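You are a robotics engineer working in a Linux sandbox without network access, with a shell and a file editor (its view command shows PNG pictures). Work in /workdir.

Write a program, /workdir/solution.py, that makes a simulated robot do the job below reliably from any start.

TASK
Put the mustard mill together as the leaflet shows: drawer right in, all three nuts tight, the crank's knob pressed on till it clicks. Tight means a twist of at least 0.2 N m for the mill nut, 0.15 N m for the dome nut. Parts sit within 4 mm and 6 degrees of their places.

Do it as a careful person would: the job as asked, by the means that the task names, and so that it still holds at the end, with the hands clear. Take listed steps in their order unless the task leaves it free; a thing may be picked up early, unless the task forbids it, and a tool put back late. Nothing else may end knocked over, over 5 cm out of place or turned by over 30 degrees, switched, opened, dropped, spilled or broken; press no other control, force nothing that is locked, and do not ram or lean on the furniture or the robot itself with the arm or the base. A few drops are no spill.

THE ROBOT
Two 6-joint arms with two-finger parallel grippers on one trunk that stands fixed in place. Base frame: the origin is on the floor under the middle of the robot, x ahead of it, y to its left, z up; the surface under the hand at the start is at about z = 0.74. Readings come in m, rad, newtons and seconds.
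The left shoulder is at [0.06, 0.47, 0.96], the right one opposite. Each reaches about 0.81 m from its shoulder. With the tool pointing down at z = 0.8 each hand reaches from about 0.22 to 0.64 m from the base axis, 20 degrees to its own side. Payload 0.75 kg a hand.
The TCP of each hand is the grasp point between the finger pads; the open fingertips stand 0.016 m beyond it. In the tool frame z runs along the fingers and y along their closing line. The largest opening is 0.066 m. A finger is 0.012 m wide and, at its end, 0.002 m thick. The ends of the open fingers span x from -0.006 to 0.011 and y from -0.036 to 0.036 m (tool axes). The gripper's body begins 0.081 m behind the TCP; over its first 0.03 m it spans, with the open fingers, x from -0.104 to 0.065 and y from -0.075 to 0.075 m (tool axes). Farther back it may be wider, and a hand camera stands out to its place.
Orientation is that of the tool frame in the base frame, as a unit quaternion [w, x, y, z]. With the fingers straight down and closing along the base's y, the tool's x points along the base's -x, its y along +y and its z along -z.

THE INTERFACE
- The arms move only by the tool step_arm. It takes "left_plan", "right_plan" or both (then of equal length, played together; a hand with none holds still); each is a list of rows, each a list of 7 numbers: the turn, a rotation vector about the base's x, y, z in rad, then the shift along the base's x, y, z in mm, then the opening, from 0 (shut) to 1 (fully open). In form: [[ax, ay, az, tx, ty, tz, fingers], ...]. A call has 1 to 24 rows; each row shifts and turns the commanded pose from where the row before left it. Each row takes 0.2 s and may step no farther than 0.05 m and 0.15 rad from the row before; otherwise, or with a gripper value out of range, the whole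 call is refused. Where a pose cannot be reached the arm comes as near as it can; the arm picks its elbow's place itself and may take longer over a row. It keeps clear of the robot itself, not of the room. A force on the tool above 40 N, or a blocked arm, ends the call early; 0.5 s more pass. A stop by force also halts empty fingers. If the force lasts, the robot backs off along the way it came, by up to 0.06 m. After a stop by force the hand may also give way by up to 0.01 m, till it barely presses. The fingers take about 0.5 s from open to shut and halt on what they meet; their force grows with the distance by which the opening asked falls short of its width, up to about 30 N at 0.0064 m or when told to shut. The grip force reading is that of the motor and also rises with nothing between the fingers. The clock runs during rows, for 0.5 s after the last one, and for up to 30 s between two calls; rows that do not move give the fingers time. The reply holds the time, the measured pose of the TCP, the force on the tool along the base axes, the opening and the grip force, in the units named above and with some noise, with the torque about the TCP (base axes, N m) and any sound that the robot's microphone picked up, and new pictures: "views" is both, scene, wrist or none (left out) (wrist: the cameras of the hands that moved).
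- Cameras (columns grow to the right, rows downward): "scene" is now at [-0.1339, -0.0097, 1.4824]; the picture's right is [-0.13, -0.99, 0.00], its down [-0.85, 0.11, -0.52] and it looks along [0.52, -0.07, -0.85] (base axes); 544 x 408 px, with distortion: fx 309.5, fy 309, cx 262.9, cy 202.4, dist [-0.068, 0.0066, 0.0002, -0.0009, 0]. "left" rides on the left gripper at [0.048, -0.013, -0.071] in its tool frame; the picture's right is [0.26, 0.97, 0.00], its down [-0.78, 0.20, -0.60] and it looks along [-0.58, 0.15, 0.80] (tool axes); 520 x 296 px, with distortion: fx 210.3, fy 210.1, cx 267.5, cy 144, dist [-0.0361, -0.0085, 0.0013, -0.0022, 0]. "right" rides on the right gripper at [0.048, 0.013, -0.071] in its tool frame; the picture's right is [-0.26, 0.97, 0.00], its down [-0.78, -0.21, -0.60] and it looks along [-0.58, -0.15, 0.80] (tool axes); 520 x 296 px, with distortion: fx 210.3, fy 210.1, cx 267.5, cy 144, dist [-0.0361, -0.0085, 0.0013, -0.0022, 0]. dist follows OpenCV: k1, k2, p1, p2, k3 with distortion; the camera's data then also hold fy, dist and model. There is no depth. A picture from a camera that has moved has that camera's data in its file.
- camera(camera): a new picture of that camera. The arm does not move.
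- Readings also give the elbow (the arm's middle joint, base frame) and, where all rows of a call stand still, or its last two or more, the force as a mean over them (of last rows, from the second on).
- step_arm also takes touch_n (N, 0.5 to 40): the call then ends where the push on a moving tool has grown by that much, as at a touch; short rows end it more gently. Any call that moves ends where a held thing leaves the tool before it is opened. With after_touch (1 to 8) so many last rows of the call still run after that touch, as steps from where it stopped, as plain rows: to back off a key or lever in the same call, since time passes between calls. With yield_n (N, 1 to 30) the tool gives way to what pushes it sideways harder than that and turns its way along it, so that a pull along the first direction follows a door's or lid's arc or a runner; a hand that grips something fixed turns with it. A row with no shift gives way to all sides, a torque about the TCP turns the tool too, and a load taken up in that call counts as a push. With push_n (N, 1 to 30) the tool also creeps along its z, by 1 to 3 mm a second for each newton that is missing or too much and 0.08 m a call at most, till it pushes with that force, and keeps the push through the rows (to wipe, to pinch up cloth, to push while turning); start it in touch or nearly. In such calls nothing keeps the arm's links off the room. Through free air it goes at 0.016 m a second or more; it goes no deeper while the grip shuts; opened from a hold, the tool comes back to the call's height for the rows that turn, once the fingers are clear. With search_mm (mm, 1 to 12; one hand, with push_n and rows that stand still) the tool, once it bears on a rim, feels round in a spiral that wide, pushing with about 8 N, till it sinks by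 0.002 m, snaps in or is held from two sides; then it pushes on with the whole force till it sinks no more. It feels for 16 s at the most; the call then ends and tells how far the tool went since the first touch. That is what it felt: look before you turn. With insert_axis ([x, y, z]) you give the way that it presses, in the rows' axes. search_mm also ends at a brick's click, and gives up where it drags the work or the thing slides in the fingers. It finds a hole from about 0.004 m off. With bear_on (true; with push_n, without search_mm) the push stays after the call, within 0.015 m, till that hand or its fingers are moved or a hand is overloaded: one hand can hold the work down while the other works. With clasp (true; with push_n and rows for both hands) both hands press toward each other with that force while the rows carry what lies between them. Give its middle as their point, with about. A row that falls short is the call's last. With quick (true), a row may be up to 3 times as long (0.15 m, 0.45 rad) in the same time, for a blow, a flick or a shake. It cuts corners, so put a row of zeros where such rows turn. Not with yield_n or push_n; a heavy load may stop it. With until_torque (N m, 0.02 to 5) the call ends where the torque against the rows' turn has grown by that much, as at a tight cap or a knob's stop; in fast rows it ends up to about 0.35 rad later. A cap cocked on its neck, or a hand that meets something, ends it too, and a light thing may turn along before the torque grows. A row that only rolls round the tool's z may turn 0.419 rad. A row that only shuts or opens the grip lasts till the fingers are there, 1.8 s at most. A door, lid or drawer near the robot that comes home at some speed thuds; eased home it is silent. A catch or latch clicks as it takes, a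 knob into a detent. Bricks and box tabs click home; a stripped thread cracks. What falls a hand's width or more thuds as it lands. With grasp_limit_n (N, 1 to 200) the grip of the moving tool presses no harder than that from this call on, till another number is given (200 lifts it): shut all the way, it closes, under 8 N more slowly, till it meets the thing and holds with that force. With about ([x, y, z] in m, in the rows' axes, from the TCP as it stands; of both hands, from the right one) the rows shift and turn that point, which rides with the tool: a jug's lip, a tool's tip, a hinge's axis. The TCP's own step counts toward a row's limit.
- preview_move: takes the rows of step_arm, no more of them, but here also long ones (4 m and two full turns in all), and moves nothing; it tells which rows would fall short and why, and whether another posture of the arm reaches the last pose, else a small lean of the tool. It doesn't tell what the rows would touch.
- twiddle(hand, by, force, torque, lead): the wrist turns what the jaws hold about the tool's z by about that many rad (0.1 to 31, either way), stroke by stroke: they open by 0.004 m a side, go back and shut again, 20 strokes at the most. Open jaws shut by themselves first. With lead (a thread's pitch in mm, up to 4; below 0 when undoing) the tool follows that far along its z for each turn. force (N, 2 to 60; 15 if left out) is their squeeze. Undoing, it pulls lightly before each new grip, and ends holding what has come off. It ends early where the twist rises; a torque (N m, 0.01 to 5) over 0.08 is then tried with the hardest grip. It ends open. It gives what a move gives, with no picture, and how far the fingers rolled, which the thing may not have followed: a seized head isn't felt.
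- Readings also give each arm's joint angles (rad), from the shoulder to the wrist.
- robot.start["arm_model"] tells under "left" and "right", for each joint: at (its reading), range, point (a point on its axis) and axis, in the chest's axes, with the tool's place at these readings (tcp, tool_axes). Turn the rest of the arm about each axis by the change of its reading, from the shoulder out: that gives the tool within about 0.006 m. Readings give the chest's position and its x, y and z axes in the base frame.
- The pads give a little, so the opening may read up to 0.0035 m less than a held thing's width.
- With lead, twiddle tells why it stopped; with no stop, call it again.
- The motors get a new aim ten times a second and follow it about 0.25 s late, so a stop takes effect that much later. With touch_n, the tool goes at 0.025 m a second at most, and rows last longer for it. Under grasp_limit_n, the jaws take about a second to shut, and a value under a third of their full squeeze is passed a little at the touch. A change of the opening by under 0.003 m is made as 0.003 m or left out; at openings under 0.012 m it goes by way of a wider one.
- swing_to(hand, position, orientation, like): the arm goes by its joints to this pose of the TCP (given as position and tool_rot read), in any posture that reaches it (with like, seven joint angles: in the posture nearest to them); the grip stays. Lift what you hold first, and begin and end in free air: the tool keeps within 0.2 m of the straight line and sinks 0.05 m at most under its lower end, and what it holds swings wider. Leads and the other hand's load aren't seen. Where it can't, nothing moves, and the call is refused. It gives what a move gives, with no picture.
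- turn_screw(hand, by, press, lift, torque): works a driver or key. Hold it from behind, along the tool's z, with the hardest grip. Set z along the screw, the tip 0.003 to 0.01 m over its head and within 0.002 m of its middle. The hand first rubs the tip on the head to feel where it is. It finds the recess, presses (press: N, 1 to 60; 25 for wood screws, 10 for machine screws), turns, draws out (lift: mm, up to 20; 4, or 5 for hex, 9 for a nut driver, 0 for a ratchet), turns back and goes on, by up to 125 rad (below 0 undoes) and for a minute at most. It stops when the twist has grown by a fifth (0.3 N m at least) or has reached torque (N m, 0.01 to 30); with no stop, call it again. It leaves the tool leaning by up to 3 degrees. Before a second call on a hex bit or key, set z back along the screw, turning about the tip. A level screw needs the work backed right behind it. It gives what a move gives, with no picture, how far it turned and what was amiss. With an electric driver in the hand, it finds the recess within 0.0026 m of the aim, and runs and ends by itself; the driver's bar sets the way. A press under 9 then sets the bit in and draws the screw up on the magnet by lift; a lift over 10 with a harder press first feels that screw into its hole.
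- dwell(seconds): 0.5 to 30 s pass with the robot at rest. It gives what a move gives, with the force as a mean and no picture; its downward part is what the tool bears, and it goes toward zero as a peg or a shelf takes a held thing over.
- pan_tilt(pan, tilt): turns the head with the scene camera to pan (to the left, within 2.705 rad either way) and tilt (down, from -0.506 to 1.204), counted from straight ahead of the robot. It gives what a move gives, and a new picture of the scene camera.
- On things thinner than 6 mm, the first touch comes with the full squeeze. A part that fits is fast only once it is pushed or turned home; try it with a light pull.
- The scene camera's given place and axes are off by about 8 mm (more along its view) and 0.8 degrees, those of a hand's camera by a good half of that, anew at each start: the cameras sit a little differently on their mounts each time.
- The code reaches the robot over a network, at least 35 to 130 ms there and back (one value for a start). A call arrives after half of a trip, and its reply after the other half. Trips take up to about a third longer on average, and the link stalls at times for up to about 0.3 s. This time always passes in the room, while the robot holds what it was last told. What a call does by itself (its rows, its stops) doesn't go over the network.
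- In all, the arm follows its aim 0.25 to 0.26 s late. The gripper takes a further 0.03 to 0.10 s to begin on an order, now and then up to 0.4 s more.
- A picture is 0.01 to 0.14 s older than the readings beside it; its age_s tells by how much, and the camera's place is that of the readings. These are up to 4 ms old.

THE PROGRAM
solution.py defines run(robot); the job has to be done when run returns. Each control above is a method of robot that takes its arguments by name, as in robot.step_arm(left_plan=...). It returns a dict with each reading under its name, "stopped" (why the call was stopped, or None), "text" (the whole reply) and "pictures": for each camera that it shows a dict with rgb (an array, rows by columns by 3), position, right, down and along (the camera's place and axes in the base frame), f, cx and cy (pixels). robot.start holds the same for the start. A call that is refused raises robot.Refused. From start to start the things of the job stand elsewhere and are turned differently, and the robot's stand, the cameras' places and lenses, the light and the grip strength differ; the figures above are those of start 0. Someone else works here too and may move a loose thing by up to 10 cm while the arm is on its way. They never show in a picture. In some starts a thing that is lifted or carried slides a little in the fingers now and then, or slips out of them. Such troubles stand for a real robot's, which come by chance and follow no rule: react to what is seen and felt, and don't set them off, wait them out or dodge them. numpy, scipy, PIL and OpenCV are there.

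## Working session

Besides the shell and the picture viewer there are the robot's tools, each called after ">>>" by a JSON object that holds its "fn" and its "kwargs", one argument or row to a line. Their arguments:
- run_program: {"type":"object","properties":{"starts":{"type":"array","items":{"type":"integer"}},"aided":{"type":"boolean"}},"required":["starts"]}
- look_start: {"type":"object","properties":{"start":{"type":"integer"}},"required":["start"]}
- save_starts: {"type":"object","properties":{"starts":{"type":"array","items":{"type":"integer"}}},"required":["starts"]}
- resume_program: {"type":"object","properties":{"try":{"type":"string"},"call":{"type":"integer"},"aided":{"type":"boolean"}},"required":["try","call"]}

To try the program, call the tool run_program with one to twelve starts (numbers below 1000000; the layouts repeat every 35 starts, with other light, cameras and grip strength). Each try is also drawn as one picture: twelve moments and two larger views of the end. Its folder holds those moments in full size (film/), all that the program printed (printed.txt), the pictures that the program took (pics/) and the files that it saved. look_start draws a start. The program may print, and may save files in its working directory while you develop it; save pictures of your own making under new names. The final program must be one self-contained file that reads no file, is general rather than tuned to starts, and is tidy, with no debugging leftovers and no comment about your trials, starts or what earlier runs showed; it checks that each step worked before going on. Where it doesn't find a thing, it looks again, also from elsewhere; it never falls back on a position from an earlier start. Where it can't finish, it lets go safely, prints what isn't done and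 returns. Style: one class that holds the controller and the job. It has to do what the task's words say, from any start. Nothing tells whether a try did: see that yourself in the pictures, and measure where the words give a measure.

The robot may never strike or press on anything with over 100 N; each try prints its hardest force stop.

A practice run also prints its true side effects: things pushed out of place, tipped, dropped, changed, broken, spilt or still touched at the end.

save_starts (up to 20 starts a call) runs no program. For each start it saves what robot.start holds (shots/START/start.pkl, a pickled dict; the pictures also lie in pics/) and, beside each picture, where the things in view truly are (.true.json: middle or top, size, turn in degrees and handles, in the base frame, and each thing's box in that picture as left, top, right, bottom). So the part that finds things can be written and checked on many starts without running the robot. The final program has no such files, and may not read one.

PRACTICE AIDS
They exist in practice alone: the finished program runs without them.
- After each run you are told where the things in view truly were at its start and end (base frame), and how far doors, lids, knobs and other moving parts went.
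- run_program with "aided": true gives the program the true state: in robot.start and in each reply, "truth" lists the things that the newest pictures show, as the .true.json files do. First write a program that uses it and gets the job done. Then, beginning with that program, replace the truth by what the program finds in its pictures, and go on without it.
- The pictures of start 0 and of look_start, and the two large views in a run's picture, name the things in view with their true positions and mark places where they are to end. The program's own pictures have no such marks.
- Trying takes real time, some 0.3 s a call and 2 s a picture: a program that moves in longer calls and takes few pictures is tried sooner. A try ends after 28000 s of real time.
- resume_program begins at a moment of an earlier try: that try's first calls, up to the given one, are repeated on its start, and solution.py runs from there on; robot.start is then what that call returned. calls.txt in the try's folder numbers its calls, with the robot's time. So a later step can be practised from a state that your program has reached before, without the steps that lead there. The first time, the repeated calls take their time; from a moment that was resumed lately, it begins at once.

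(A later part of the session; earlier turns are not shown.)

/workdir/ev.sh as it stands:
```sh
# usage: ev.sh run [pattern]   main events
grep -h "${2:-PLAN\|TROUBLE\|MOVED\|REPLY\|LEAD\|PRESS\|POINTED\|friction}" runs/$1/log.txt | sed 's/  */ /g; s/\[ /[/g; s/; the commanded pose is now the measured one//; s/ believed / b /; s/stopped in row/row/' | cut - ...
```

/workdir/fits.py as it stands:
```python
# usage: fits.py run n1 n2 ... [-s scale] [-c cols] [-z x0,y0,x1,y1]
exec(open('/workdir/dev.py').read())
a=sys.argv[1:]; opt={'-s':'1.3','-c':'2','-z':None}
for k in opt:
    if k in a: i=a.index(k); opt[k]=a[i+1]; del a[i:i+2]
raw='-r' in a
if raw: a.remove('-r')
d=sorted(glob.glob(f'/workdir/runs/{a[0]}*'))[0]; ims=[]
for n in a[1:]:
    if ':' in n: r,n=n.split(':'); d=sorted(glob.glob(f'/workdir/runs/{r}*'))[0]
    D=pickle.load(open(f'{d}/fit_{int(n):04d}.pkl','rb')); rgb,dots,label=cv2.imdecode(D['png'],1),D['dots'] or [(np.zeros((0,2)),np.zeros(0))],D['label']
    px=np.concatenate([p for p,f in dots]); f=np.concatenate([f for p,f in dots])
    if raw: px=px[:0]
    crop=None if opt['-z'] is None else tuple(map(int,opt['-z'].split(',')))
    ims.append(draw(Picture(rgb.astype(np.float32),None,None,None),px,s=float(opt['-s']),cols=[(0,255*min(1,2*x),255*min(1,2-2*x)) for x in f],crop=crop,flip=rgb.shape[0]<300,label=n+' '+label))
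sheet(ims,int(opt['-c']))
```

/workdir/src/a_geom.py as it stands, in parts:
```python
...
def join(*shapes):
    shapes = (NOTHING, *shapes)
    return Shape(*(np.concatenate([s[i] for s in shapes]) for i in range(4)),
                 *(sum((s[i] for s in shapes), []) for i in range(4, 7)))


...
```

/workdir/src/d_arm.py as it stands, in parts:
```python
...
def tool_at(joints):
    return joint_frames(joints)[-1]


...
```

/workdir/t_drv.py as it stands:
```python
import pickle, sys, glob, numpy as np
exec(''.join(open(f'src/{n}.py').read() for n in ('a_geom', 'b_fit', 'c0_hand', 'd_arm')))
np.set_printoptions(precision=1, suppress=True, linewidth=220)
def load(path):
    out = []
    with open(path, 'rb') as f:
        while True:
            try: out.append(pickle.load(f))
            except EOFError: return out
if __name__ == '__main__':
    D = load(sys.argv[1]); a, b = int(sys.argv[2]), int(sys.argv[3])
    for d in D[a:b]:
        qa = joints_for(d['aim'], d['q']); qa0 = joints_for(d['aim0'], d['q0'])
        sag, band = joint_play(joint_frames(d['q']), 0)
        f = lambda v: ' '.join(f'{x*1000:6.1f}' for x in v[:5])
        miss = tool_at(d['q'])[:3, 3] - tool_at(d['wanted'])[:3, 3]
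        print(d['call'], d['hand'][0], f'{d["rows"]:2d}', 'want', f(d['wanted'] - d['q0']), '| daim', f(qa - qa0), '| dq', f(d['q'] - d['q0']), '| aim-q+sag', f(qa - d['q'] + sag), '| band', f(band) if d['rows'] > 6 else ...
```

```bash
cd /workdir && cat > /tmp/tr.py <<'E'
import sys; sys.path.insert(0,'/workdir')
from t_drv import *
import re
for st in (39,40,44,45,46,47,48,49,50,55,65):
    L = open(f'runs/041_start{st}/log.txt').read().split('\n')
    stops = [int(re.match(r'\[(\d+)', l)[1]) for l in L if 'REPLY' in l and "'stopped'" in l]
    fr = [(int(re.match(r'\[(\d+)', l)[1]), l.split()[3]) for l in L if ' friction ' in l]
    for tag in ('millnut1', 'millnut2', 'domenut'):
        try: d = pickle.load(open(f'runs/041_start{st}/ck_{tag}.pkl', 'rb'))
        except Exception: continue
        n0, hand = [f for f in fr if f[0] < d['calls']][-1]
        a = d['arms'][hand]; q = a['joints']; t = a['trim']
        print(st, tag, hand, 'stops', len([s for s in stops if n0 < s <= d['calls']]), ' '.join(f'{x*1000:4.0f}' for x in t), tool_at(q + t)[:3, 3] - tool_at(q)[:3, 3])
E
python3 /tmp/tr.py
```

```text
39 millnut1 left stops 0    1   -5   19    7   -6  -10 [-2.7  2.9 -3.7]
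39 millnut2 right stops 1    1   18  -25    1   13   15 [ 2.8  2.4 -2.4]
39 domenut right stops 2   13  -10   25  -19  -25  -25 [-7.4  4.  -0.9]
40 millnut1 left stops 0    1   24  -25   -3   11   15 [ 1.8 -1.8 -5.8]
40 millnut2 right stops 0    2   -9    6   -4   -1    5 [-1.3 -0.2  3.2]
40 domenut right stops 1    3  -25   25    9  -23  -19 [-3.5 -1.3  8.3]
44 millnut1 left stops 0   -2   25  -21   -3   10    6 [ 1.2 -4.  -7.7]
44 millnut2 right stops 0    3   12  -21    1   10   11 [1.6 4.2 0.2]
44 domenut right stops 0    5    5   -7    1    1    1 [-1.3  3.4 -0.6]
45 millnut1 right stops 1    1    6   -2    7   -0   -3 [-0.4  0.9 -3.4]
45 millnut2 left stops 0    1   -1    3    3    0   -2 [-0.3  0.9 -1.2]
45 domenut right stops 0   -4    8   -7    3   -0   -7 [ 2.5 -0.5 -2.6]
46 millnut1 right stops 0   -0    6   -9   -1    5    3 [ 0.9  0.5 -0.7]
46 millnut2 right stops 0    0    3  -25    2   25  -15 [-0.2  0.5  5.9]
47 millnut1 right stops 0    1    3  -25   -1   25    5 [-0.   0.2  5.8]
47 millnut2 right stops 0   -1    7  -10   -0    9    0 [ 1.2 -0.1 -0.8]
48 millnut1 right stops 0    1  -25    9    4   13    8 [-4.2 -1.1 11.5]
48 millnut2 left stops 1    2    5    0   -2   -2   -2 [ 1.1  0.8 -2.9]
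49 millnut1 right stops 0    3   15  -24   -9    3    7 [3.6 4.  0.2]
49 millnut2 left stops 0    1   -2    9    6   -5   -4 [-0.7  1.8 -1.9]
49 domenut right stops 0   -0    1    6    4   -1   -2 [-0.9 -0.7 -3.3]
50 millnut1 right stops 0   -1    4   -2   -1    5    5 [ 0.1 -0.2 -1.8]
50 millnut2 left stops 1    2    6  -12   -0    7   10 [ 2.  -0.3  0.5]
55 millnut1 right stops 0   -2   -9  -20   -3   25   17 [ 1.2 -1.1  9.4]
55 millnut2 right stops 0    4   -4    7    0   -3   11 [-2.   0.8  0.2]
55 domenut right stops 0    1   -8   21   -2  -17   -3 [-1.7 -0.8 -2.5]
65 millnut1 right stops 1    4  -12   25  -22  -25  -16 [-2.7  0.6  0.4]
65 millnut2 left stops 1   -3   14   25   -6   -8   -8 [ -5.4   1.7 -17.7]
65 domenut right stops 0    4   -1  -24   -8    7   15 [ 1.9  4.  10.7]
```

```bash
cd /workdir && cat f4.py t_mis.py; grep -n "def between" -A8 src/a_geom.py; grep -n "def apart" -A5 src/a_geom.py; grep -n "def turned_about" -A5 src/a_geom.py; grep -n "^def " src/a_geom.py src/d_search.py | cut -c1-140
```

```text
VARIANTS = [(1, 1, 1, 0.4), (1, 0.5, 1, 0.4), ((0.75, 0.95, 0.7, 0.5, 0.5, 0.7), 1, 1, 0.4), ((0.75, 0.95, 0.7, 0.5, 0.5, 0.7), 0.5, 1, 0.4), ((0.75, 0.95, 0.7, 0.5, 0.5, 0.7), 0.25, 1, 0.4),
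            ((0.75, 0.95, 0.7, 0.5, 0.5, 0.7), 0.5, 2, 0.4), ((0.75, 0.95, 0.7, 0.5, 0.5, 0.7), 0.5, 1, 0.8), ((0.55, 0.8, 0.5, 0, 0, 0.5), 0.7, 1, 0.4)]
def run(robot):
    s = Dev(robot); rng = np.random.default_rng(int(abs(robot.start['left_position'][0]) * 1e4)); out = []
    try:
        s.persist(s.find_mill)
        for hand, sg in (('left', -1), ('right', 1)):
            s.travel(OTHER[hand])
            for place, az, lean in (((0, 0, 215), 50, 45), ((0, 0, 215), 15, 20), ((-130, -200, 150), 20, 10)):
                T = pose(np.array(place) * (1, sg, 1), aimed(sg * az, lean))
                if strain(s.joints_to(hand, T)) > 4: continue
                s.travel(hand, T)
                for v in rng.permutation(len(VARIANTS)):
                    s.SCALE, s.GAIN, s.LEAST, s.SKIP = VARIANTS[v]; s.SCALE = np.array(s.SCALE)
                    for i in range(5):
                        goal = pose(rng.normal(0, 1, 3) * (6, 2, 4, 2, 6)[i]) @ T
                        for k in range(3):
                            s.slide(hand, goal, 5)
                            out.append((hand, az, v, i, k, apply(s.where(hand), PAD) - apply(goal, PAD)))
    except Exception: traceback.print_exc(file=sys.stdout, limit=-3)
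    pickle.dump(out, open('misses.pkl', 'wb'))
import pickle, sys, glob, numpy as np
R = [(p, *r) for p in sorted(glob.glob(f'runs/{sys.argv[1]}_*/misses.pkl')) for r in pickle.load(open(p, 'rb'))]
for v in sorted({r[3] for r in R}):
    line = f'{v} '
    for k in range(3):
        m = np.array([r[6] for r in R if r[3] == v and r[5] == k and r[4] > 0]); n = np.linalg.norm(m, axis=1); h = np.linalg.norm(m[:, :2], axis=1)
        line += f'| k{k} rms {np.sqrt((n**2).mean()):.2f} med {np.median(n):.2f} p90 {np.percentile(n, 90):.2f} xy {np.sqrt((h**2).mean()):.2f} '
    print(line, len(m))
110:def between(a, b, share):
111-    rotation = turn_of(share * vector_of(b[:3, :3] @ a[:3, :3].T)) @ a[:3, :3]
112-    return pose(a[:3, 3] + share * (b[:3, 3] - a[:3, 3]), rotation)
113-
114-
115-def heading(v):
116-    return np.degrees(np.arctan2(v[1], v[0]))
117-
118-
105:def apart(a, b):
106-    """The distance and the angle between two poses."""
107-    return np.linalg.norm(a[:3, 3] - b[:3, 3]), np.degrees(np.linalg.norm(vector_of(a[:3, :3] @ b[:3, :3].T)))
108-
109-
110-def between(a, b, share):
72:def turned_about(point, rotation):
73-    return pose(np.asarray(point) - rotation @ point, rotation)
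74-
75-
76-def screw(vector):
77-    k = np.cross(np.eye(3), vector)
src/a_geom.py:25:def unit(v):
src/a_geom.py:30:def turn(axis, degrees):
src/a_geom.py:34:def turn_of(vector):
src/a_geom.py:38:def vector_of(rotation):
src/a_geom.py:43:def turn_between(a, b):
src/a_geom.py:52:def angle_between(a, b):
src/a_geom.py:56:def pose(place=(0, 0, 0), rotation=None):
src/a_geom.py:64:def inverse(m):
src/a_geom.py:68:def apply(m, points):
src/a_geom.py:72:def turned_about(point, rotation):
src/a_geom.py:76:def screw(vector):
src/a_geom.py:81:def pose_of(motion):
src/a_geom.py:86:def motion_of(m):
src/a_geom.py:91:def adjoint(frame):
src/a_geom.py:99:def doubt_of(frame, turns, shifts):
src/a_geom.py:105:def apart(a, b):
src/a_geom.py:110:def between(a, b, share):
src/a_geom.py:115:def heading(v):
src/a_geom.py:119:def level(degrees):
src/a_geom.py:123:def lattice(*spans):
src/a_geom.py:127:def wrap(degrees, period=360.0):
src/a_geom.py:140:def edges(points, tangents, weight):
src/a_geom.py:144:def join(*shapes):
src/a_geom.py:150:def bare(shape):
src/a_geom.py:155:def moved(shape, m):
src/a_geom.py:164:def line(a, b, weight=1.0, spacing=SPACING):
src/a_geom.py:171:def outline(corners, z, weight=1.0, spacing=SPACING):
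src/a_geom.py:175:def circle(radius, z, at=(0, 0), weight=1.0):
src/a_geom.py:182:def block(corners, colour, bores=()):
src/a_geom.py:189:def prism(corners, z0, z1, colour, weight=1.0, spacing=SPACING, bores=()):
src/a_geom.py:197:def rectangle(x0, x1, y0, y1):
src/a_geom.py:201:def box(x0, x1, y0, y1, z0, z1, colour, weight=1.0, spacing=SPACING, bores=()):
src/a_geom.py:205:def lathe(profile, colour, at=(0, 0), weight=1.0):
src/a_geom.py:222:def edges_seen_from(shape, eye):
src/a_geom.py:242:def skin(shape):
src/a_geom.py:252:def gap(shape, points):
src/a_geom.py:257:def cast(shape, eye, rays):
src/a_geom.py:306:def picture_of(data):
src/a_geom.py:314:def project(lens, points):
src/a_geom.py:325:def rays_of(lens, pixels):
src/a_geom.py:334:def sample(image, pixels):
src/a_geom.py:341:def in_frame(picture, pixels, margin=2):
src/d_search.py:18:def backdrop(view, solids):
src/d_search.py:25:def white_sheet(picture, view, corners, places, yaws):
src/d_search.py:41:def study_of(view, furniture):
src/d_search.py:55:def take_in(study, solids):
src/d_search.py:62:def votes(study, points, colours):
src/d_search.py:75:def ground_under(places):
src/d_search.py:81:def core(sort):
src/d_search.py:94:def mismatch(kind_, a, b):
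src/d_search.py:101:def proposals(sort, studies, region):
src/d_search.py:128:def refined(sort, m, sway, studies, furniture):
src/d_search.py:149:def hole_shown(m, views):
```

```bash
cd /workdir && cat src/d_search.py
```

```text
# ---------------------------------------------------------------- searching pictures

# camera: its pose over the board; hands: their solids there at the time
View = namedtuple('View', 'picture camera hands')
# At every second pixel of a view: its likeness to each colour, and the depth and colour of the things known.
Study = namedtuple('Study', 'view likeness depth colours')
Find = namedtuple('Find', 'score pose doubt')
# Lightness, warmth and greenness of a tone, and those of each colour as it looks from afar, with their spreads.
HUE_AXES = np.array([(1 / 3, 1 / 3, 1 / 3), (1, 0, -1), (-0.5, 1, -0.5)])
HUES = np.array([(5.42, 0.04, 0.01), (4.72, 0.42, -0.04), (4.78, 0.47, -0.015), (4.9, 0.43, 0.05), (4.58, 0.01, 0), (4.42, 0.03, 0),
                 (4.76, 0.01, 0), (4.83, 0.78, 0.2), (4.68, 0.58, -0.23), (5.08, 0.04, 0)])
HUE_SPREADS = (0.22, 0.06, 0.03) + np.abs(HUES[:, 1:]) @ ((0.12, 0.14, 0), (0, 0, 0.18)) - np.outer(np.arange(10) == WHITE, 0.07 * X)
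CELL, LAYERS = 4.0, np.array([4, 11, 18, 26, 35, 45, 56, 72, 92, 112])


def backdrop(view, solids):
    """The depth and the colour of the solids at every second pixel of a view."""
    rows, columns = view.picture.rgb[::2, ::2].shape[:2]
    rays = rays_of(view.picture.lens, 2 * lattice(range(columns), range(rows)))
    return [a.reshape(rows, columns) for a in cast(moved(solids, inverse(view.camera)), np.zeros(3), rays)]


def white_sheet(picture, view, corners, places, yaws):
    """The pose at which a white quadrangle stands out most from all round it but the robot's trunk, and by how much."""
    rim = join(*(line(corners[i - 1], corners[i], spacing=25) for i in range(4)))
    inward = 9 * np.cross(unit(np.cross(corners[1] - corners[0], corners[2] - corners[1])), rim.tangents)
    blue = cv2.GaussianBlur(picture.tone[..., 2], (0, 0), 1.0)
    trunk = backdrop(View(picture, picture.given, NOTHING), moved(bare(TRUNK), pose(25 * X)))[0] < np.inf
    blue[cv2.resize(trunk.astype(np.uint8), blue.shape[::-1]) > 0] = np.nan

    def blue_at(points, yaw):
        return sample(blue, project(picture.lens, apply(view, places[:, None] + points @ turn(Z, yaw).T)))

    contrasts = np.array([np.nan_to_num(blue_at(rim.points + inward, yaw) - blue_at(rim.points - inward, yaw)).mean(1) for yaw in yaws])
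    i, j = np.unravel_index(contrasts.argmax(), contrasts.shape)
    return pose(places[j], turn(Z, yaws[i])), contrasts.max()


def study_of(view, furniture):
    """The colours are taken as under an even white light, going by the board or else by the table."""
    depth, colours = backdrop(view, join(furniture, view.hands))
    rgb = cv2.GaussianBlur(view.picture.rgb, (0, 0), 0.9)[::2, ::2]
    ground = WHITE if (colours == WHITE).sum() > 300 else TABLE
    if (colours == ground).any():
        rgb = rgb * COLOURS[ground] / np.maximum(np.percentile(rgb[colours == ground], 60, axis=0), 5)
    light = ndimage.grey_closing(np.where(colours == WHITE, rgb[..., 2] / COLOURS[WHITE, 2], 0), 41)
    light = ndimage.gaussian_filter(np.where(light > 0.5, np.clip(light, 0.7, 1.6), 1), 3)
    hues = np.log(rgb / light[..., None] + 40) @ HUE_AXES.T
    likeness = np.exp(-0.5 * (((hues[:, :, None] - HUES) / HUE_SPREADS) ** 2).sum(-1))
    return Study(view, likeness, np.minimum(depth, 9999).astype(np.float32), colours)


def take_in(study, solids):
    """Adds to the things known in a study."""
    depth, colours = backdrop(study.view, solids)
    nearer = depth < study.depth
    study.depth[nearer], study.colours[nearer] = depth[nearer], colours[nearer]


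def votes(study, points, colours):
    """How well a study shows the points, and that times how much they look like these colours rather than like what is known."""
    points = apply(inverse(study.view.camera), points)
    pixels = project(study.view.picture.lens, points)
    shown = in_frame(study.view.picture, pixels) & (points[..., 2] > 30)
    column, row = np.moveaxis((pixels * shown[..., None] / 2).round().astype(int), -1, 0)
    shown &= cv2.erode(study.depth, np.ones((3, 3)))[row, column] > points[..., 2] - 12
    like, known = study.likeness[row, column, colours], study.colours[row, column]
    usual = study.likeness[row, column, np.where((0 <= known) & (known < STEEL), known, colours)]
    weight = shown * (250 / np.maximum(np.linalg.norm(points, axis=-1), 200)) ** 3
    return np.array([weight, weight * ((like - usual) / (like + usual + 0.15) - 0.3 * (like < 0.03))])


def ground_under(places):
    x, y = places[..., :1], places[..., 1:2]
    return places * (1, 1, 0) + Z * np.where((BOARD[0] < x) & (x < BOARD[1]) & (BOARD[2] < y) & (y < BOARD[3]), 0, TABLE_TOP)


@functools.cache
def core(sort):
    """Some points just under a part's surface, with their colours."""
    kind_, points, colours = KINDS[sort], [], []
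    targets = lattice(*(np.linspace(a, b, int((b - a) / 5) + 3)[1:-1] for a, b in zip(kind_.skin.min(0), kind_.skin.max(0))))
    for way in (X, -X, Y, -Y, Z, Z):
        rays = unit(targets - 2000 * way)
        depth, colour = cast(kind_.shape, 2000 * way, rays)
        points += list(2000 * way + rays[colour >= 0] * (depth[colour >= 0, None] + 2))
        colours += list(colour[colour >= 0])
    pick = np.random.default_rng(0).permutation(len(points))[:70]
    return np.array(points)[pick], np.array(colours)[pick]


def mismatch(kind_, a, b):
    """By what distance and angle a part's pose differs from the nearest twin of another."""
    middle, axis = pose(kind_.middle), Z if len(kind_.twins) >= len(SPINS) else X
    return np.array([apart(a @ middle, b @ middle)[0],
                     min(angle_between(a[:3, :3] @ axis, (b @ twin)[:3, :3] @ axis) for twin in (kind_.twins[0], kind_.twins[-1]))])


def proposals(sort, studies, region):
    """The poses in a region (x0, x1, y0, y1) at which the studies show most of a part's colours, the best first."""
    kind_, (points, colours), options = KINDS[sort], core(sort), []
    xs, ys = np.arange(*region[:2], CELL), np.arange(*region[2:], CELL)
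    places = ground_under(lattice(xs, ys, [0])).reshape(len(ys), len(xs), 3)

    @functools.cache
    def agreement(colour, layer):
        weight, total = sum(votes(study, places + LAYERS[layer] * Z, colour) for study in studies)
        return np.pad(total / (weight + 0.4), 25, constant_values=-0.3)

    for rest, lift in itertools.product(kind_.rests, (0, 7)):
        for yaw in range(0, 360, 360 if len(kind_.twins) >= len(SPINS) and rest[2, 2] > 0.99 else 15):
            lie = pose(lift * Z, turn(Z, yaw)) @ rest
            at = apply(lie, points)
            cells = zip(colours, np.abs(at[:, 2:] - LAYERS).argmin(1), (at[:, :2] / CELL).round().astype(int) + 25)
            score = np.mean([agreement(colour, layer)[j:j + len(ys), i:i + len(xs)] for colour, layer, (i, j) in cells], 0)
            peaks = np.argwhere((score == ndimage.maximum_filter(score, 7)) & (score > 0.03))
            options += [(score[j, i] - lift / 200, pose(places[j, i]) @ lie) for j, i in peaks]
    chosen = []
    for _, m in sorted(options, key=lambda option: -option[0]):
        others = np.reshape([mismatch(kind_, m, other) for other in chosen], (-1, 2))
        if (others > (14, 35)).any(1).all() and (others[:, 0] < 25).sum() < 4:
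            chosen.append(m)
            yield m


def refined(sort, m, sway, studies, furniture):
    """Draws a part's pose onto its edges in the views that show it best, tilting it by about the sway, and scores it."""
    kind_, (points, colours), matches = KINDS[sort], core(sort), {}
    doubt = doubt_of(pose(kind_.middle, m[:3, :3].T), (sway, sway, 7), (3, 3, 0.5 + sway / 3))
    clear = np.array([votes(study, apply(m, points), colours)[0].mean() for study in studies])
    best = [i for i in np.argsort(-clear)[:4] if clear[i] > 0.15 * clear.max()]
    for i in best + best[:2]:
        view = studies[i].view
        expected = inverse(view.camera) @ m
        slopes = adjoint(expected)
        spread = slopes @ doubt @ slopes.T + doubt_of(expected @ pose(kind_.middle), 0.7, 1.3)
        found = fit(view.picture, kind_.shape, expected, spread, [moved(join(furniture, view.hands), inverse(view.camera))], 2)
        matches[i] = found.match
        if found.match > 0.4:
            gain = np.linalg.solve(spread, slopes @ doubt).T
            m, doubt = m @ pose_of(gain @ motion_of(found.view @ inverse(expected))), doubt - gain @ (spread - found.doubt) @ gain.T
    weight, total = sum(votes(study, apply(m, points), colours) for study in studies).mean(1)
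    match = sum(clear[i] * match for i, match in matches.items()) / (clear[best].sum() + 0.03)
    return Find(match + 0.5 * total / (weight + 0.2), m, doubt)


def hole_shown(m, views):
    """How much the views speak for, or against, a dark hole in the foot of a knob at this pose."""
    total = 0.0
    for view in views:
        seen, picture = inverse(view.camera) @ m, view.picture
        middle, rim = (sample(picture.tone[..., 0], project(picture.lens, apply(seen, circle(r, 0).points))) for r in (2, 8.5))
        total += max(unit(seen[:3, 3]) @ seen[:3, 2] - 0.25, 0) * (np.median(rim) - np.percentile(middle, 30) - 0.3)
    return total
```

```bash
cd /workdir && grep -h "fell short\|out of reach" runs/041_*/log.txt runs/037_*/log.txt | cut -c1-330 | awk '!s[substr($0,14,60)]++' | head -20; cat runs/041_start38/printed.txt | tail; grep -n "TROUBLE\|REPLY" runs/041_start38/log.txt | cut -c1-250 | head; grep -n "TROUBLE\|REPLY" runs/041_start46/log.txt | cut -c1-250 | head -20
```

```text
[1723 2749s] REPLY {'right hand out of reach, approached as far as the arm can': 'row 3 (row 3: joint 6 at its end (1 is at the shoulder); short by 0.009 m and 0.105 rad)'}
[1723 2749s] TROUBLE the right arm fell short ['put_on:1877', 'move:2026', 'move:1519', 'place:1484', 'travel:1274', 'drive:1165', 'send:1147']
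[1194 2082s] TROUBLE the right arm fell short ['put_on:1870', 'secure:2030', 'secure:1854', 'tighten:1589', 'steer:1199', 'slide:2039', 'slide:1194']
[1285 2279s] TROUBLE the right arm is out of reach ['recover:1895', 'draw_back:1503', 'slide:2039', 'slide:1194', 'follow:1180']
[592 1058s] REPLY {'right hand out of reach, approached as far as the arm can': "row 8 (row 8: the arm can't take that pose from this posture; short by 0.015 m and 0.07 rad)"}
[592 1058s] TROUBLE the right arm fell short ['put_on:1877', 'move:2026', 'move:1518', 'pick:1420', 'travel:1274', 'drive:1165', 'send:1147']
[1009 1579s] REPLY {'left hand out of reach, approached as far as the arm can': 'row 1 (row 1: the arm is stretched; short by 0.011 m and 0.017 rad)'}
[1009 1579s] TROUBLE the left arm fell short ['recover:1895', 'draw_back:1503', 'slide:2039', 'slide:1194', 'follow:1181', 'drive:1165', 'send:1147']
[1520 2712s] TROUBLE the right arm fell short ['point_crank:2032', 'point_crank:1661', 'lead_crank:1633', 'travel:1274', 'drive:1165', 'send:1147']
[106 304s] REPLY {'right hand out of reach, approached as far as the arm can': "row 14 (row 14: the arm would meet the robot's body; short by 0.001 m and 0.087 rad)"}
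    self.travel(hand, self.tool_for(hand, pose((step.clear + HOVER) * step.way) @ seat))
    ~~~~~~~~~~~^^^^^^^^^^^^^^^^^^^^^^^^^^^^^^^^^^^^^^^^^^^^^^^^^^^^^^^^^^^^^^^^^^^^^^^^^
  File "solution.py", line 1274, in travel
    self.drive(hand, joint_path(self.route(hand, goal), 28.0, eased=True)[1:])
    ~~~~~~~~~~^^^^^^^^^^^^^^^^^^^^^^^^^^^^^^^^^^^^^^^^^^^^^^^^^^^^^^^^^^^^^^^^
  File "solution.py", line 1167, in drive
    trim = joints_for(arm.aim, arm.joints) - arm.joints + sag - arm.sides * band
           ~~~~~~~~~~~~~~~~~~~~~~~~~~~~~~~~^~~~~~~~~~~~
TypeError: unsupported operand type(s) for -: 'NoneType' and 'float'
calls 358 cpu 85
427:[753 1282s] TROUBLE the grip missed the mill nut 1 ['put_on:1870', 'secure:2030', 'secure:1851', 'tighten:1590', 'grip:1218']
604:[1188 2072s] REPLY {'stopped': 'stopped in row 14 (right hand): the held thing left the tool; the commanded pose is now the measured one', 'stopped in row 14 (right hand)': 'the held thing left the tool; the commanded pose is now the measured one
608:[1194 2082s] REPLY {'right hand out of reach, approached as far as the arm can': 'row 1 (row 1: the arm is stretched; short by 0.005 m and 0.0 rad)'}
609:[1194 2082s] TROUBLE the right arm fell short ['put_on:1870', 'secure:2030', 'secure:1854', 'tighten:1589', 'steer:1199', 'slide:2039', 'slide:1194']
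635:[1267 2251s] REPLY {'stopped': 'stopped in row 6 (right hand): the held thing left the tool; the commanded pose is now the measured one', 'stopped in row 6 (right hand)': 'the held thing left the tool; the commanded pose is now the measured one'}
639:[1278 2266s] TROUBLE the grip missed the dome nut ['put_on:1870', 'secure:2030', 'secure:1854', 'tighten:1590', 'grip:1218']
640:[1285 2279s] TROUBLE the right arm is out of reach ['recover:1895', 'draw_back:1503', 'slide:2039', 'slide:1194', 'follow:1180']
641:[1288 2281s] TROUBLE the right arm is out of reach ['recover:1895', 'draw_back:1503', 'slide:2039', 'slide:1194', 'follow:1180']
642:[1291 2284s] TROUBLE the right arm is out of reach ['recover:1895', 'draw_back:1503', 'slide:2039', 'slide:1194', 'follow:1180']
643:[1294 2286s] TROUBLE the right arm is out of reach ['recover:1895', 'draw_back:1503', 'slide:2039', 'slide:1194', 'follow:1180']
644:[1297 2289s] TROUBLE the right arm is out of reach ['recover:1895', 'draw_back:1503', 'slide:2039', 'slide:1194', 'follow:1180']
645:[1300 2291s] TROUBLE the right arm is out of reach ['recover:1895', 'draw_back:1503', 'slide:2039', 'slide:1194', 'follow:1180']
646:[1303 2294s] TROUBLE the right arm is out of reach ['recover:1895', 'draw_back:1503', 'slide:2039', 'slide:1194', 'follow:1180']
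647:[1306 2296s] TROUBLE the right arm is out of reach ['recover:1895', 'draw_back:1503', 'slide:2039', 'slide:1194', 'follow:1180']
648:[1309 2299s] TROUBLE the right arm is out of reach ['recover:1895', 'draw_back:1503', 'slide:2039', 'slide:1194', 'follow:1180']
649:[1312 2301s] TROUBLE the right arm is out of reach ['recover:1895', 'draw_back:1503', 'slide:2039', 'slide:1194', 'follow:1180']
650:[1315 2303s] TROUBLE the right arm is out of reach ['recover:1895', 'draw_back:1503', 'slide:2039', 'slide:1194', 'follow:1180']
651:[1318 2305s] TROUBLE the right arm is out of reach ['recover:1895', 'draw_back:1503', 'slide:2039', 'slide:1194', 'follow:1180']
```

```bash
cd /workdir && for s in 47 55; do echo == $s; awk '/PLAN drawer/{p=1} p{print} /TROUBLE/{exit}' runs/041_start$s/log.txt | sed 's/  */ /g' | cut -c1-170 | tail -32; done; grep -h "PLAN drawer" runs/041_*/log.txt runs/037_*/log.txt | sed 's/  */ /g' | cut -c1-120
```

```text
== 47
[113 266s] at [-133.9 5.4 13.8] miss [-4.6 5.3 2.6] tilt 0.3 yaw 1.0 F [-13.9 -8.6 18.8]
[115 271s] at [-139.5 -0.8 13.5] miss [ 8.8 -0.9 2.3] tilt 1.5 yaw -0.2 F [9. 8. 4.]
[116 271s] look r drawer 0.74/123 0.3mm 0.6d
[117 273s] at [-139.3 -0.9 14.1] miss [ 4. -1.8 0.8] tilt 0.4 yaw -0.4 F [-7.4 -8.1 15.8]
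[118 273s] look l left 0.90/125 0.1mm 0.1d; mill 0.73/324 0.2mm 0.1d; drawer 0.73/201 0.5mm 0.4d
[119 274s] at [-139.4 -0.7 13.7] miss [ 0.9 -1.5 0.4] tilt 0.1 yaw -0.5 F [ -8.5 -10.8 18.6]
[120 275s] at [-138.5 0.6 13.9] miss [-0.7 -0.2 0.5] tilt 0.1 yaw -0.5 F [ -9.8 -11.8 18.4]
[121 276s] at [-134.6 3.6 13.6] miss [-5.3 2.8 0.3] tilt 0.3 yaw -0.3 F [-14.2 -10.3 19.3]
[123 282s] at [-142.1 -0.2 13.3] miss [ 6.2 -1. -0.1] tilt 0.7 yaw -0.3 F [9.5 8.4 4.3]
[124 282s] look r drawer 0.74/119 1.0mm 0.9d
[125 283s] at [-141.7 -0.5 13.4] miss [1.6 1.2 1.5] tilt 0.7 yaw -0.7 F [-8.8 -7. 18.8]
[126 283s] look l left 0.90/127 0.1mm 0.1d; mill 0.75/326 0.5mm 0.1d; drawer 0.71/202 0.8mm 0.4d
[127 284s] at [-142.1 -1.3 13.1] miss [-1.8 0.5 1.2] tilt 0.1 yaw -0.1 F [-11.7 -7.4 21.5]
[128 285s] at [-140.7 -0.3 13.2] miss [-2.9 1.5 1.3] tilt 0.6 yaw 0.0 F [-13.8 -10. 22.3]
[129 286s] at [-134.5 1.7 13. ] miss [-5.2 3.4 1.1] tilt 0.7 yaw 0.4 F [-15.8 -9.9 22.1]
[131 292s] at [-138.9 -2.2 13.5] miss [ 9.4 -0.5 1.6] tilt 1.7 yaw 0.4 F [9.4 9.4 5.7]
[132 292s] look r drawer 0.72/123 0.7mm 0.6d
[133 293s] at [-137.8 -2.1 13.5] miss [ 5.5 -3.8 2.4] tilt 0.6 yaw 0.0 F [-10.9 -12.5 23.5]
[134 293s] look l left 0.91/128 0.2mm 0.1d; mill 0.76/323 0.5mm 0.1d; drawer 0.72/201 0.3mm 0.7d
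[135 295s] at [-136.7 -0. 13.2] miss [ 3.6 -1.7 2.1] tilt 0.4 yaw -0.4 F [ -8.7 -12.9 20.2]
[136 296s] at [-136.4 0.6 13.4] miss [ 1.4 -1.1 2.3] tilt 0.4 yaw -0.6 F [ -8. -12.5 21.9]
[137 297s] at [-134. 3.4 13.2] miss [-4.7 1.8 2. ] tilt 0.4 yaw -0.5 F [-17.7 -16.7 25.2]
[139 302s] at [-142.2 4.7 12.8] miss [6.1 3. 1.7] tilt 1.0 yaw 0.4 F [10.4 7.1 5.1]
[140 302s] look r drawer 0.70/116 1.0mm 0.9d
[141 304s] at [-143.9 3.9 13.8] miss [-0.6 4.5 -0.5] tilt 0.8 yaw 0.7 F [-4.5 -6.3 2.6]
[142 304s] look l left 0.91/123 0.1mm 0.1d; mill 0.76/326 0.2mm 0.1d; drawer 0.68/206 0.3mm 0.3d
[143 305s] at [-144. 3.8 13.3] miss [-3.7 4.4 -1.1] tilt 0.3 yaw 0.5 F [-7.1 -5.7 12.9]
[144 306s] at [-144.1 3.3 13. ] miss [-6.3 3.9 -1.3] tilt 0.5 yaw 0.8 F [-6.6 -0.4 14. ]
[145 308s] at [-134.2 0.8 13.2] miss [-4.9 1.4 -1.2] tilt 0.6 yaw 1.0 F [-13.8 -7.3 13.6]
[146 312s] PASSED drawer 85 calls 55
[147 314s] REPLY {'stopped': 'stopped in row 4 (right hand): the force on the tool passed its limit at 41 N (the readings are from after the stop); the commanded pose is 
[147 314s] TROUBLE the right arm stopped in row 4 (right hand): the force on the tool passed its limit at 41 N (the readings are from after the stop); the commanded pose 
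== 55
[157 376s] look l left 0.96/124 0.1mm 0.1d; mill 0.77/360 0.3mm 0.2d; board! 0.91/9 0.1mm 0.1d; drawer 0.67/200 1.8mm 1.1d
[158 377s] at [-141.5 -0.6 11.4] miss [-1.2 -0.6 -0.8] tilt 0.1 yaw -0.1 F [-5.3 -6.2 4.2]
[159 378s] at [-136.6 -0.7 11.7] miss [ 1.2 -0.7 -0.5] tilt 0.1 yaw -0.0 F [-5.2 -6.8 1.5]
[160 380s] at [-133.8 -0.7 11.7] miss [-4.5 -0.7 -0.5] tilt 0.6 yaw -0.0 F [-8.9 -7.8 4.3]
[162 385s] at [-148. 0.5 12.6] miss [0.3 0.5 0.4] tilt 0.6 yaw 0.3 F [ 5.2 8. -5.6]
[163 385s] JUMP drawer 0.48
[163 385s] look r drawer 0.77/158 6.7mm 8.3d; mill 0.85/12 0.4mm 0.0d
[164 387s] at [-142.4 -0.6 14.2] miss [ 0.9 -0.6 2. ] tilt 0.4 yaw -0.1 F [-6.2 -6.5 3.5]
[165 387s] look l left 0.93/122 0.0mm 0.1d; mill 0.75/363 0.2mm 0.1d; board! 0.94/8 0.1mm 0.1d; drawer 0.72/200 0.9mm 1.1d
[166 388s] at [-141.5 1.5 13.8] miss [-1.2 1.5 1.6] tilt 0.5 yaw -0.1 F [-7.5 -8.2 7.5]
[167 389s] at [-140.1 2.3 13.9] miss [-2.3 2.3 1.7] tilt 0.6 yaw 0.4 F [-8.9 -8.4 14.9]
[168 391s] at [-134.1 5. 13.8] miss [-4.8 5. 1.6] tilt 0.7 yaw 1.3 F [-11.6 -6.1 16.9]
[170 396s] at [-139.1 1.8 13.2] miss [9.2 1.8 1. ] tilt 1.2 yaw -0.4 F [6. 5.5 1.8]
[171 396s] look r drawer 0.80/157 1.1mm 1.5d; mill! 0.89/11 1.2mm 0.1d
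[172 397s] at [-138.7 1.1 13.9] miss [4.6 1.1 2.7] tilt 0.4 yaw -0.5 F [-7.3 -8.9 16.3]
[173 397s] look l left 0.96/121 0.0mm 0.0d; mill 0.74/361 0.2mm 0.1d; board! 0.95/8 0.1mm 0.1d; drawer 0.73/203 0.4mm 0.4d
[174 398s] at [-140. 1.9 12.4] miss [0.3 1.8 1.2] tilt 0.5 yaw 0.0 F [-4.2 -5.3 15.5]
[175 399s] at [-142.9 1.7 9.6] miss [-5.1 1.6 -1.6] tilt 0.5 yaw 0.4 F [-3.5 1.6 18.5]
[176 401s] at [-139. 1.4 9.6] miss [-9.7 1.3 -1.6] tilt 0.8 yaw 1.9 F [-13.3 -5.6 14. ]
[178 406s] at [-141. -4. 8.7] miss [ 7.3 -4.1 -2.5] tilt 0.8 yaw -0.2 F [6.2 7. 0.3]
[179 406s] JUMP drawer 0.43
[179 406s] look r drawer 0.66/123 6.2mm 9.3d
[180 408s] at [-139.2 -4.5 13.1] miss [ 4.1 -5.3 -0.2] tilt 0.4 yaw -0.4 F [-7.2 -7.3 15.1]
[181 408s] look l left 0.93/119 0.1mm 0.1d; mill 0.75/362 0.3mm 0.1d; board! 0.94/8 0.1mm 0.1d; drawer 0.70/205 1.6mm 1.7d
[182 410s] at [-139.2 -3.1 13.7] miss [ 1.1 -4. 0.4] tilt 0.5 yaw -0.4 F [ -6.9 -10.5 15.4]
[183 411s] at [-139.5 1.9 12.1] miss [-1.7 1. -1.2] tilt 0.6 yaw -0.4 F [ -7.1 -12.7 15.4]
[184 412s] at [-137.2 4.7 11.5] miss [-7.9 3.9 -1.9] tilt 1.0 yaw 0.8 F [-11.7 -8.8 13.4]
[186 418s] at [-147.4 3.5 9.7] miss [ 0.9 2.6 -3.6] tilt 0.2 yaw 1.0 F [ 7.2 8.1 -0.1]
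[187 418s] JUMP drawer 0.52
[187 418s] look r drawer 0.83/102 7.0mm 7.9d
[188 419s] REPLY {'stopped': 'stopped in row 3 (right hand): the held thing left the tool; the commanded pose is now the measured one', 'stopped in row 3 (right hand)': '
[188 419s] TROUBLE the right arm stopped in row 3 (right hand): the held thing left the tool; the commanded pose is now the measured one ['put_on:1877', 'move:2026', 'mov
[79 225s] PLAN drawer left board [-165.2 93.3 -0. ] cost 4.7 pick az 81 lean 0 place az 0 lean 0
[102 260s] PLAN drawer right mill [-50.3 0. 12.2] cost 1.0 pick az 90 lean 21 place az 0 lean 20
[178 432s] PLAN drawer left mill [-50.3 0. 12.2] cost 2.5 pick az 0 lean 40 place az 0 lean 40
[84 247s] PLAN drawer right mill [-50.3 0. 12.2] cost 2.0 pick az 93 lean 40 place az 0 lean 40
[80 234s] PLAN drawer left mill [-50.3 0. 12.2] cost 2.8 pick az -98 lean 40 place az 0 lean 40
[107 286s] PLAN drawer left mill [-50.3 0. 12.2] cost 2.5 pick az 1 lean 40 place az 0 lean 40
[94 250s] PLAN drawer left board [-192.4 120.4 0. ] cost 2.8 pick az -50 lean 0 place az 0 lean 0
[116 279s] PLAN drawer right mill [-50.3 0. 12.2] cost 1.4 pick az 3 lean 20 place az 0 lean 20
[72 206s] PLAN drawer right mill [-50.3 0. 12.2] cost 3.4 pick az -8 lean 1 place az 0 lean 0
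[180 394s] PLAN drawer right mill [-50.3 0. 12.2] cost 6.4 pick az 56 lean 1 place az 0 lean 0
[78 238s] PLAN drawer right mill [-50.3 0. 12.2] cost 2.2 pick az 1 lean 21 place az 0 lean 20
[77 221s] PLAN drawer left board [-188.7 106.7 -0. ] cost 3.1 pick az 109 lean 0 place az 0 lean 0
[99 257s] PLAN drawer right mill [-50.3 0. 12.2] cost 2.1 pick az 30 lean 42 place az 0 lean 40
[110 274s] PLAN drawer left board [-188.8 106.6 -0. ] cost 3.1 pick az 28 lean 0 place az 0 lean 0
[130 312s] PLAN drawer right mill [-50.3 0. 12.2] cost 2.0 pick az 30 lean 40 place az 0 lean 40
[105 294s] PLAN drawer right mill [-50.3 0. 12.2] cost 2.6 pick az -64 lean 1 place az 0 lean 0
[135 341s] PLAN drawer right mill [-50.3 0. 12.2] cost 5.7 pick az 29 lean 1 place az 0 lean 0
[241 573s] PLAN drawer right board [-134.9 122.8 -0. ] cost 13.8 pick az 0 lean 25 place az 0 lean 0
[261 603s] PLAN drawer right mill [-50.3 0. 12.2] cost 8.3 pick az 11 lean 2 place az 0 lean 0
[330 736s] PLAN drawer right mill [-50.3 0. 12.2] cost 11.4 pick az -22 lean 0 place az 0 lean 0
[204 493s] PLAN drawer left mill [-50.3 0. 12.2] cost 2.5 pick az -0 lean 40 place az 0 lean 40
[237 551s] PLAN drawer left mill [-50.3 0. 12.2] cost 3.9 pick az 0 lean 30 place az 0 lean 30
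[103 259s] PLAN drawer right mill [-50.3 0. 12.2] cost 1.2 pick az 93 lean 20 place az 0 lean 20
[117 272s] PLAN drawer left mill [-50.3 0. 12.2] cost 2.5 pick az -0 lean 41 place az 0 lean 40
[78 216s] PLAN drawer left board [-192. 180.4 -0. ] cost 2.2 pick az -96 lean 1 place az 0 lean 0
[98 268s] PLAN drawer left board [-192.3 180.3 -0. ] cost 2.4 pick az -95 lean 20 place az 0 lean 20
[118 303s] PLAN drawer right mill [-50.3 0. 12.2] cost 1.1 pick az 1 lean 20 place az 0 lean 20
[77 213s] PLAN drawer right mill [-50.3 0. 12.2] cost 1.1 pick az 72 lean 20 place az 0 lean 20
[113 292s] PLAN drawer left board [-188.8 107. -0. ] cost 3.1 pick az -25 lean 1 place az 0 lean 0
[133 331s] PLAN drawer right mill [-50.3 0. 12.2] cost 2.0 pick az 32 lean 41 place az 0 lean 40
[86 241s] PLAN drawer left board [-188.5 106.9 0. ] cost 2.4 pick az 4 lean 1 place az 0 lean 0
[105 274s] PLAN drawer right mill [-50.3 0. 12.2] cost 1.3 pick az 34 lean 21 place az 0 lean 20
[129 266s] PLAN drawer left mill [-50.3 0. 12.2] cost 2.4 pick az -0 lean 40 place az 0 lean 40
[90 258s] PLAN drawer left mill [-50.3 0. 12.2] cost 4.9 pick az -10 lean 0 place az 0 lean 0
[134 340s] PLAN drawer right mill [-50.3 0. 12.2] cost 1.1 pick az 97 lean 20 place az 0 lean 20
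[110 285s] PLAN drawer left board [-178.7 97. -0. ] cost 2.8 pick az 125 lean 0 place az 0 lean 0
[135 331s] PLAN drawer right mill [-50.3 0. 12.2] cost 1.5 pick az 62 lean 21 place az 0 lean 20
[77 201s] PLAN drawer left mill [-50.3 0. 12.2] cost 2.5 pick az 0 lean 41 place az 0 lean 40
```

```bash
cd /workdir && for s in 47 55; do grep "MILL\|PLAN drawer\|post" runs/041_start$s/log.txt | head -8 | sed 's/  */ /g' | cut -c1-140; done; sed -n '/^\[8[0-9] /,/^\[113 /p' runs/041_start47/log.txt | sed 's/  */ /g' | cut -c1-140 | tail -32; python3 fits.py 041_start47 118 134 041_start55:165 041_start55:173 -s 1.4
```

```text
[16 41s] MILL [ 495.8 -112.3 749.2] [ 510. -117. 748.]
[55 165s] post True left az -27 lean 0 back 52
[57 168s] post True left az 91 lean 0 back 49
[59 173s] post True left az -16 lean 15 back 90
[61 178s] post True left az -105 lean 30 back 90
[65 191s] post True right az 60 lean 15 back 90
[67 196s] post True right az -29 lean 15 back 90
[69 201s] post True right az 15 lean 15 back 91
[16 44s] MILL [ 407.3 -163.2 747.3] [ 410. -167. 748.]
[63 201s] post True left az -105 lean 15 back 51
[65 204s] post True left az -134 lean 0 back 50
[68 213s] post True left az -13 lean 15 back 89
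[70 218s] post True left az -105 lean 30 back 89
[75 236s] post True right az -179 lean 15 back 91
[77 238s] post True right az 145 lean 0 back 89
[81 254s] post True right az -104 lean 30 back 91
[84 224s] width 16.7
[85 225s] at [-177.8 147.9 33.5] miss [0.2 1. 1.9] tilt 1.1 yaw 32.4 F [ 0.8 3.2 -5.8]
[86 225s] look r drawer 0.75/182 1.7mm 1.3d; mill 0.91/48 0.7mm 0.2d; board 0.98/23 0.3mm 0.1d
[89 238s] post True left az -105 lean 60 back 171
[90 238s] look l left 0.94/117 0.1mm 0.1d; mill 0.75/330 3.0mm 0.4d; drawer 0.72/206 2.4mm 1.1d
[91 238s] look r drawer 0.68/182 1.3mm 0.8d; mill 0.73/27 0.7mm 0.2d
[92 238s] look r drawer 0.66/181 0.4mm 0.3d; mill 0.70/28 0.2mm 0.1d
[93 241s] at [-144.1 1.2 12. ] miss [-0.8 1.2 -0.2] tilt 0.4 yaw 0.1 F [-6.6 -7.4 3.6]
[94 241s] look l left 0.93/125 0.1mm 0.1d; mill 0.75/325 0.4mm 0.2d; drawer 0.66/200 1.8mm 0.9d
[95 242s] at [-140.6 -0.1 12.4] miss [-0.3 -0.1 0.2] tilt 0.3 yaw -0.2 F [-8.6 -8.7 3.8]
[96 243s] at [-138.4 -0.1 12.1] miss [-0.6 -0.1 -0.1] tilt 0.3 yaw -0.2 F [-8.5 -7.4 2.7]
[97 244s] at [-134.1 -0.2 11.6] miss [-4.8 -0.2 -0.6] tilt 0.5 yaw 0.1 F [-11.8 -9.7 4.2]
[99 250s] at [-146.7 -1. 11.8] miss [ 1.6 -1. -0.4] tilt 0.2 yaw -0.1 F [ 8.9 8.9 -6.2]
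[100 250s] JUMP drawer 0.49
[100 250s] look r drawer 0.70/125 6.5mm 6.6d
[101 251s] at [-141.1 -0.6 13.1] miss [ 2.2 -0.6 0.9] tilt 0.6 yaw -0.1 F [-7.8 -9.5 5.2]
[102 251s] look l left 0.92/127 0.1mm 0.1d; mill 0.76/327 0.3mm 0.2d; drawer 0.72/199 1.0mm 1.6d
[103 253s] at [-140.1 0.4 14.1] miss [0.2 0.4 1.9] tilt 0.2 yaw 0.1 F [-8.7 -9.1 6.5]
[104 254s] at [-138.4 1.9 13.9] miss [-0.6 1.9 1.7] tilt 0.4 yaw 0.3 F [-9.7 -9.6 9.1]
[105 255s] at [-134.5 4.1 14.3] miss [-5.2 4.1 2.1] tilt 0.7 yaw 0.8 F [-12.3 -10.4 10.3]
[107 260s] at [-144.4 1.2 14.1] miss [3.9 1.2 1.9] tilt 0.3 yaw -0.0 F [ 8. 7.6 -1.1]
[108 260s] look r drawer 0.68/123 1.0mm 1.2d
[109 262s] at [-141.9 2.1 14.2] miss [1.4 2. 2.9] tilt 0.3 yaw 0.0 F [-9.6 -8.9 11.8]
[110 262s] look l left 0.90/127 0.1mm 0.1d; mill 0.75/326 0.1mm 0.1d; drawer 0.72/203 0.5mm 0.5d
[111 263s] at [-141.5 2.8 14. ] miss [-1.2 2.7 2.8] tilt 0.5 yaw -0.1 F [-7.6 -7.5 15. ]
[112 264s] at [-139.8 3. 13.8] miss [-2. 2.9 2.6] tilt 0.7 yaw 0.6 F [-10.1 -7.1 17.3]
[113 266s] at [-133.9 5.4 13.8] miss [-4.6 5.3 2.6] tilt 0.3 yaw 1.0 F [-13.9 -8.6 18.8]
```

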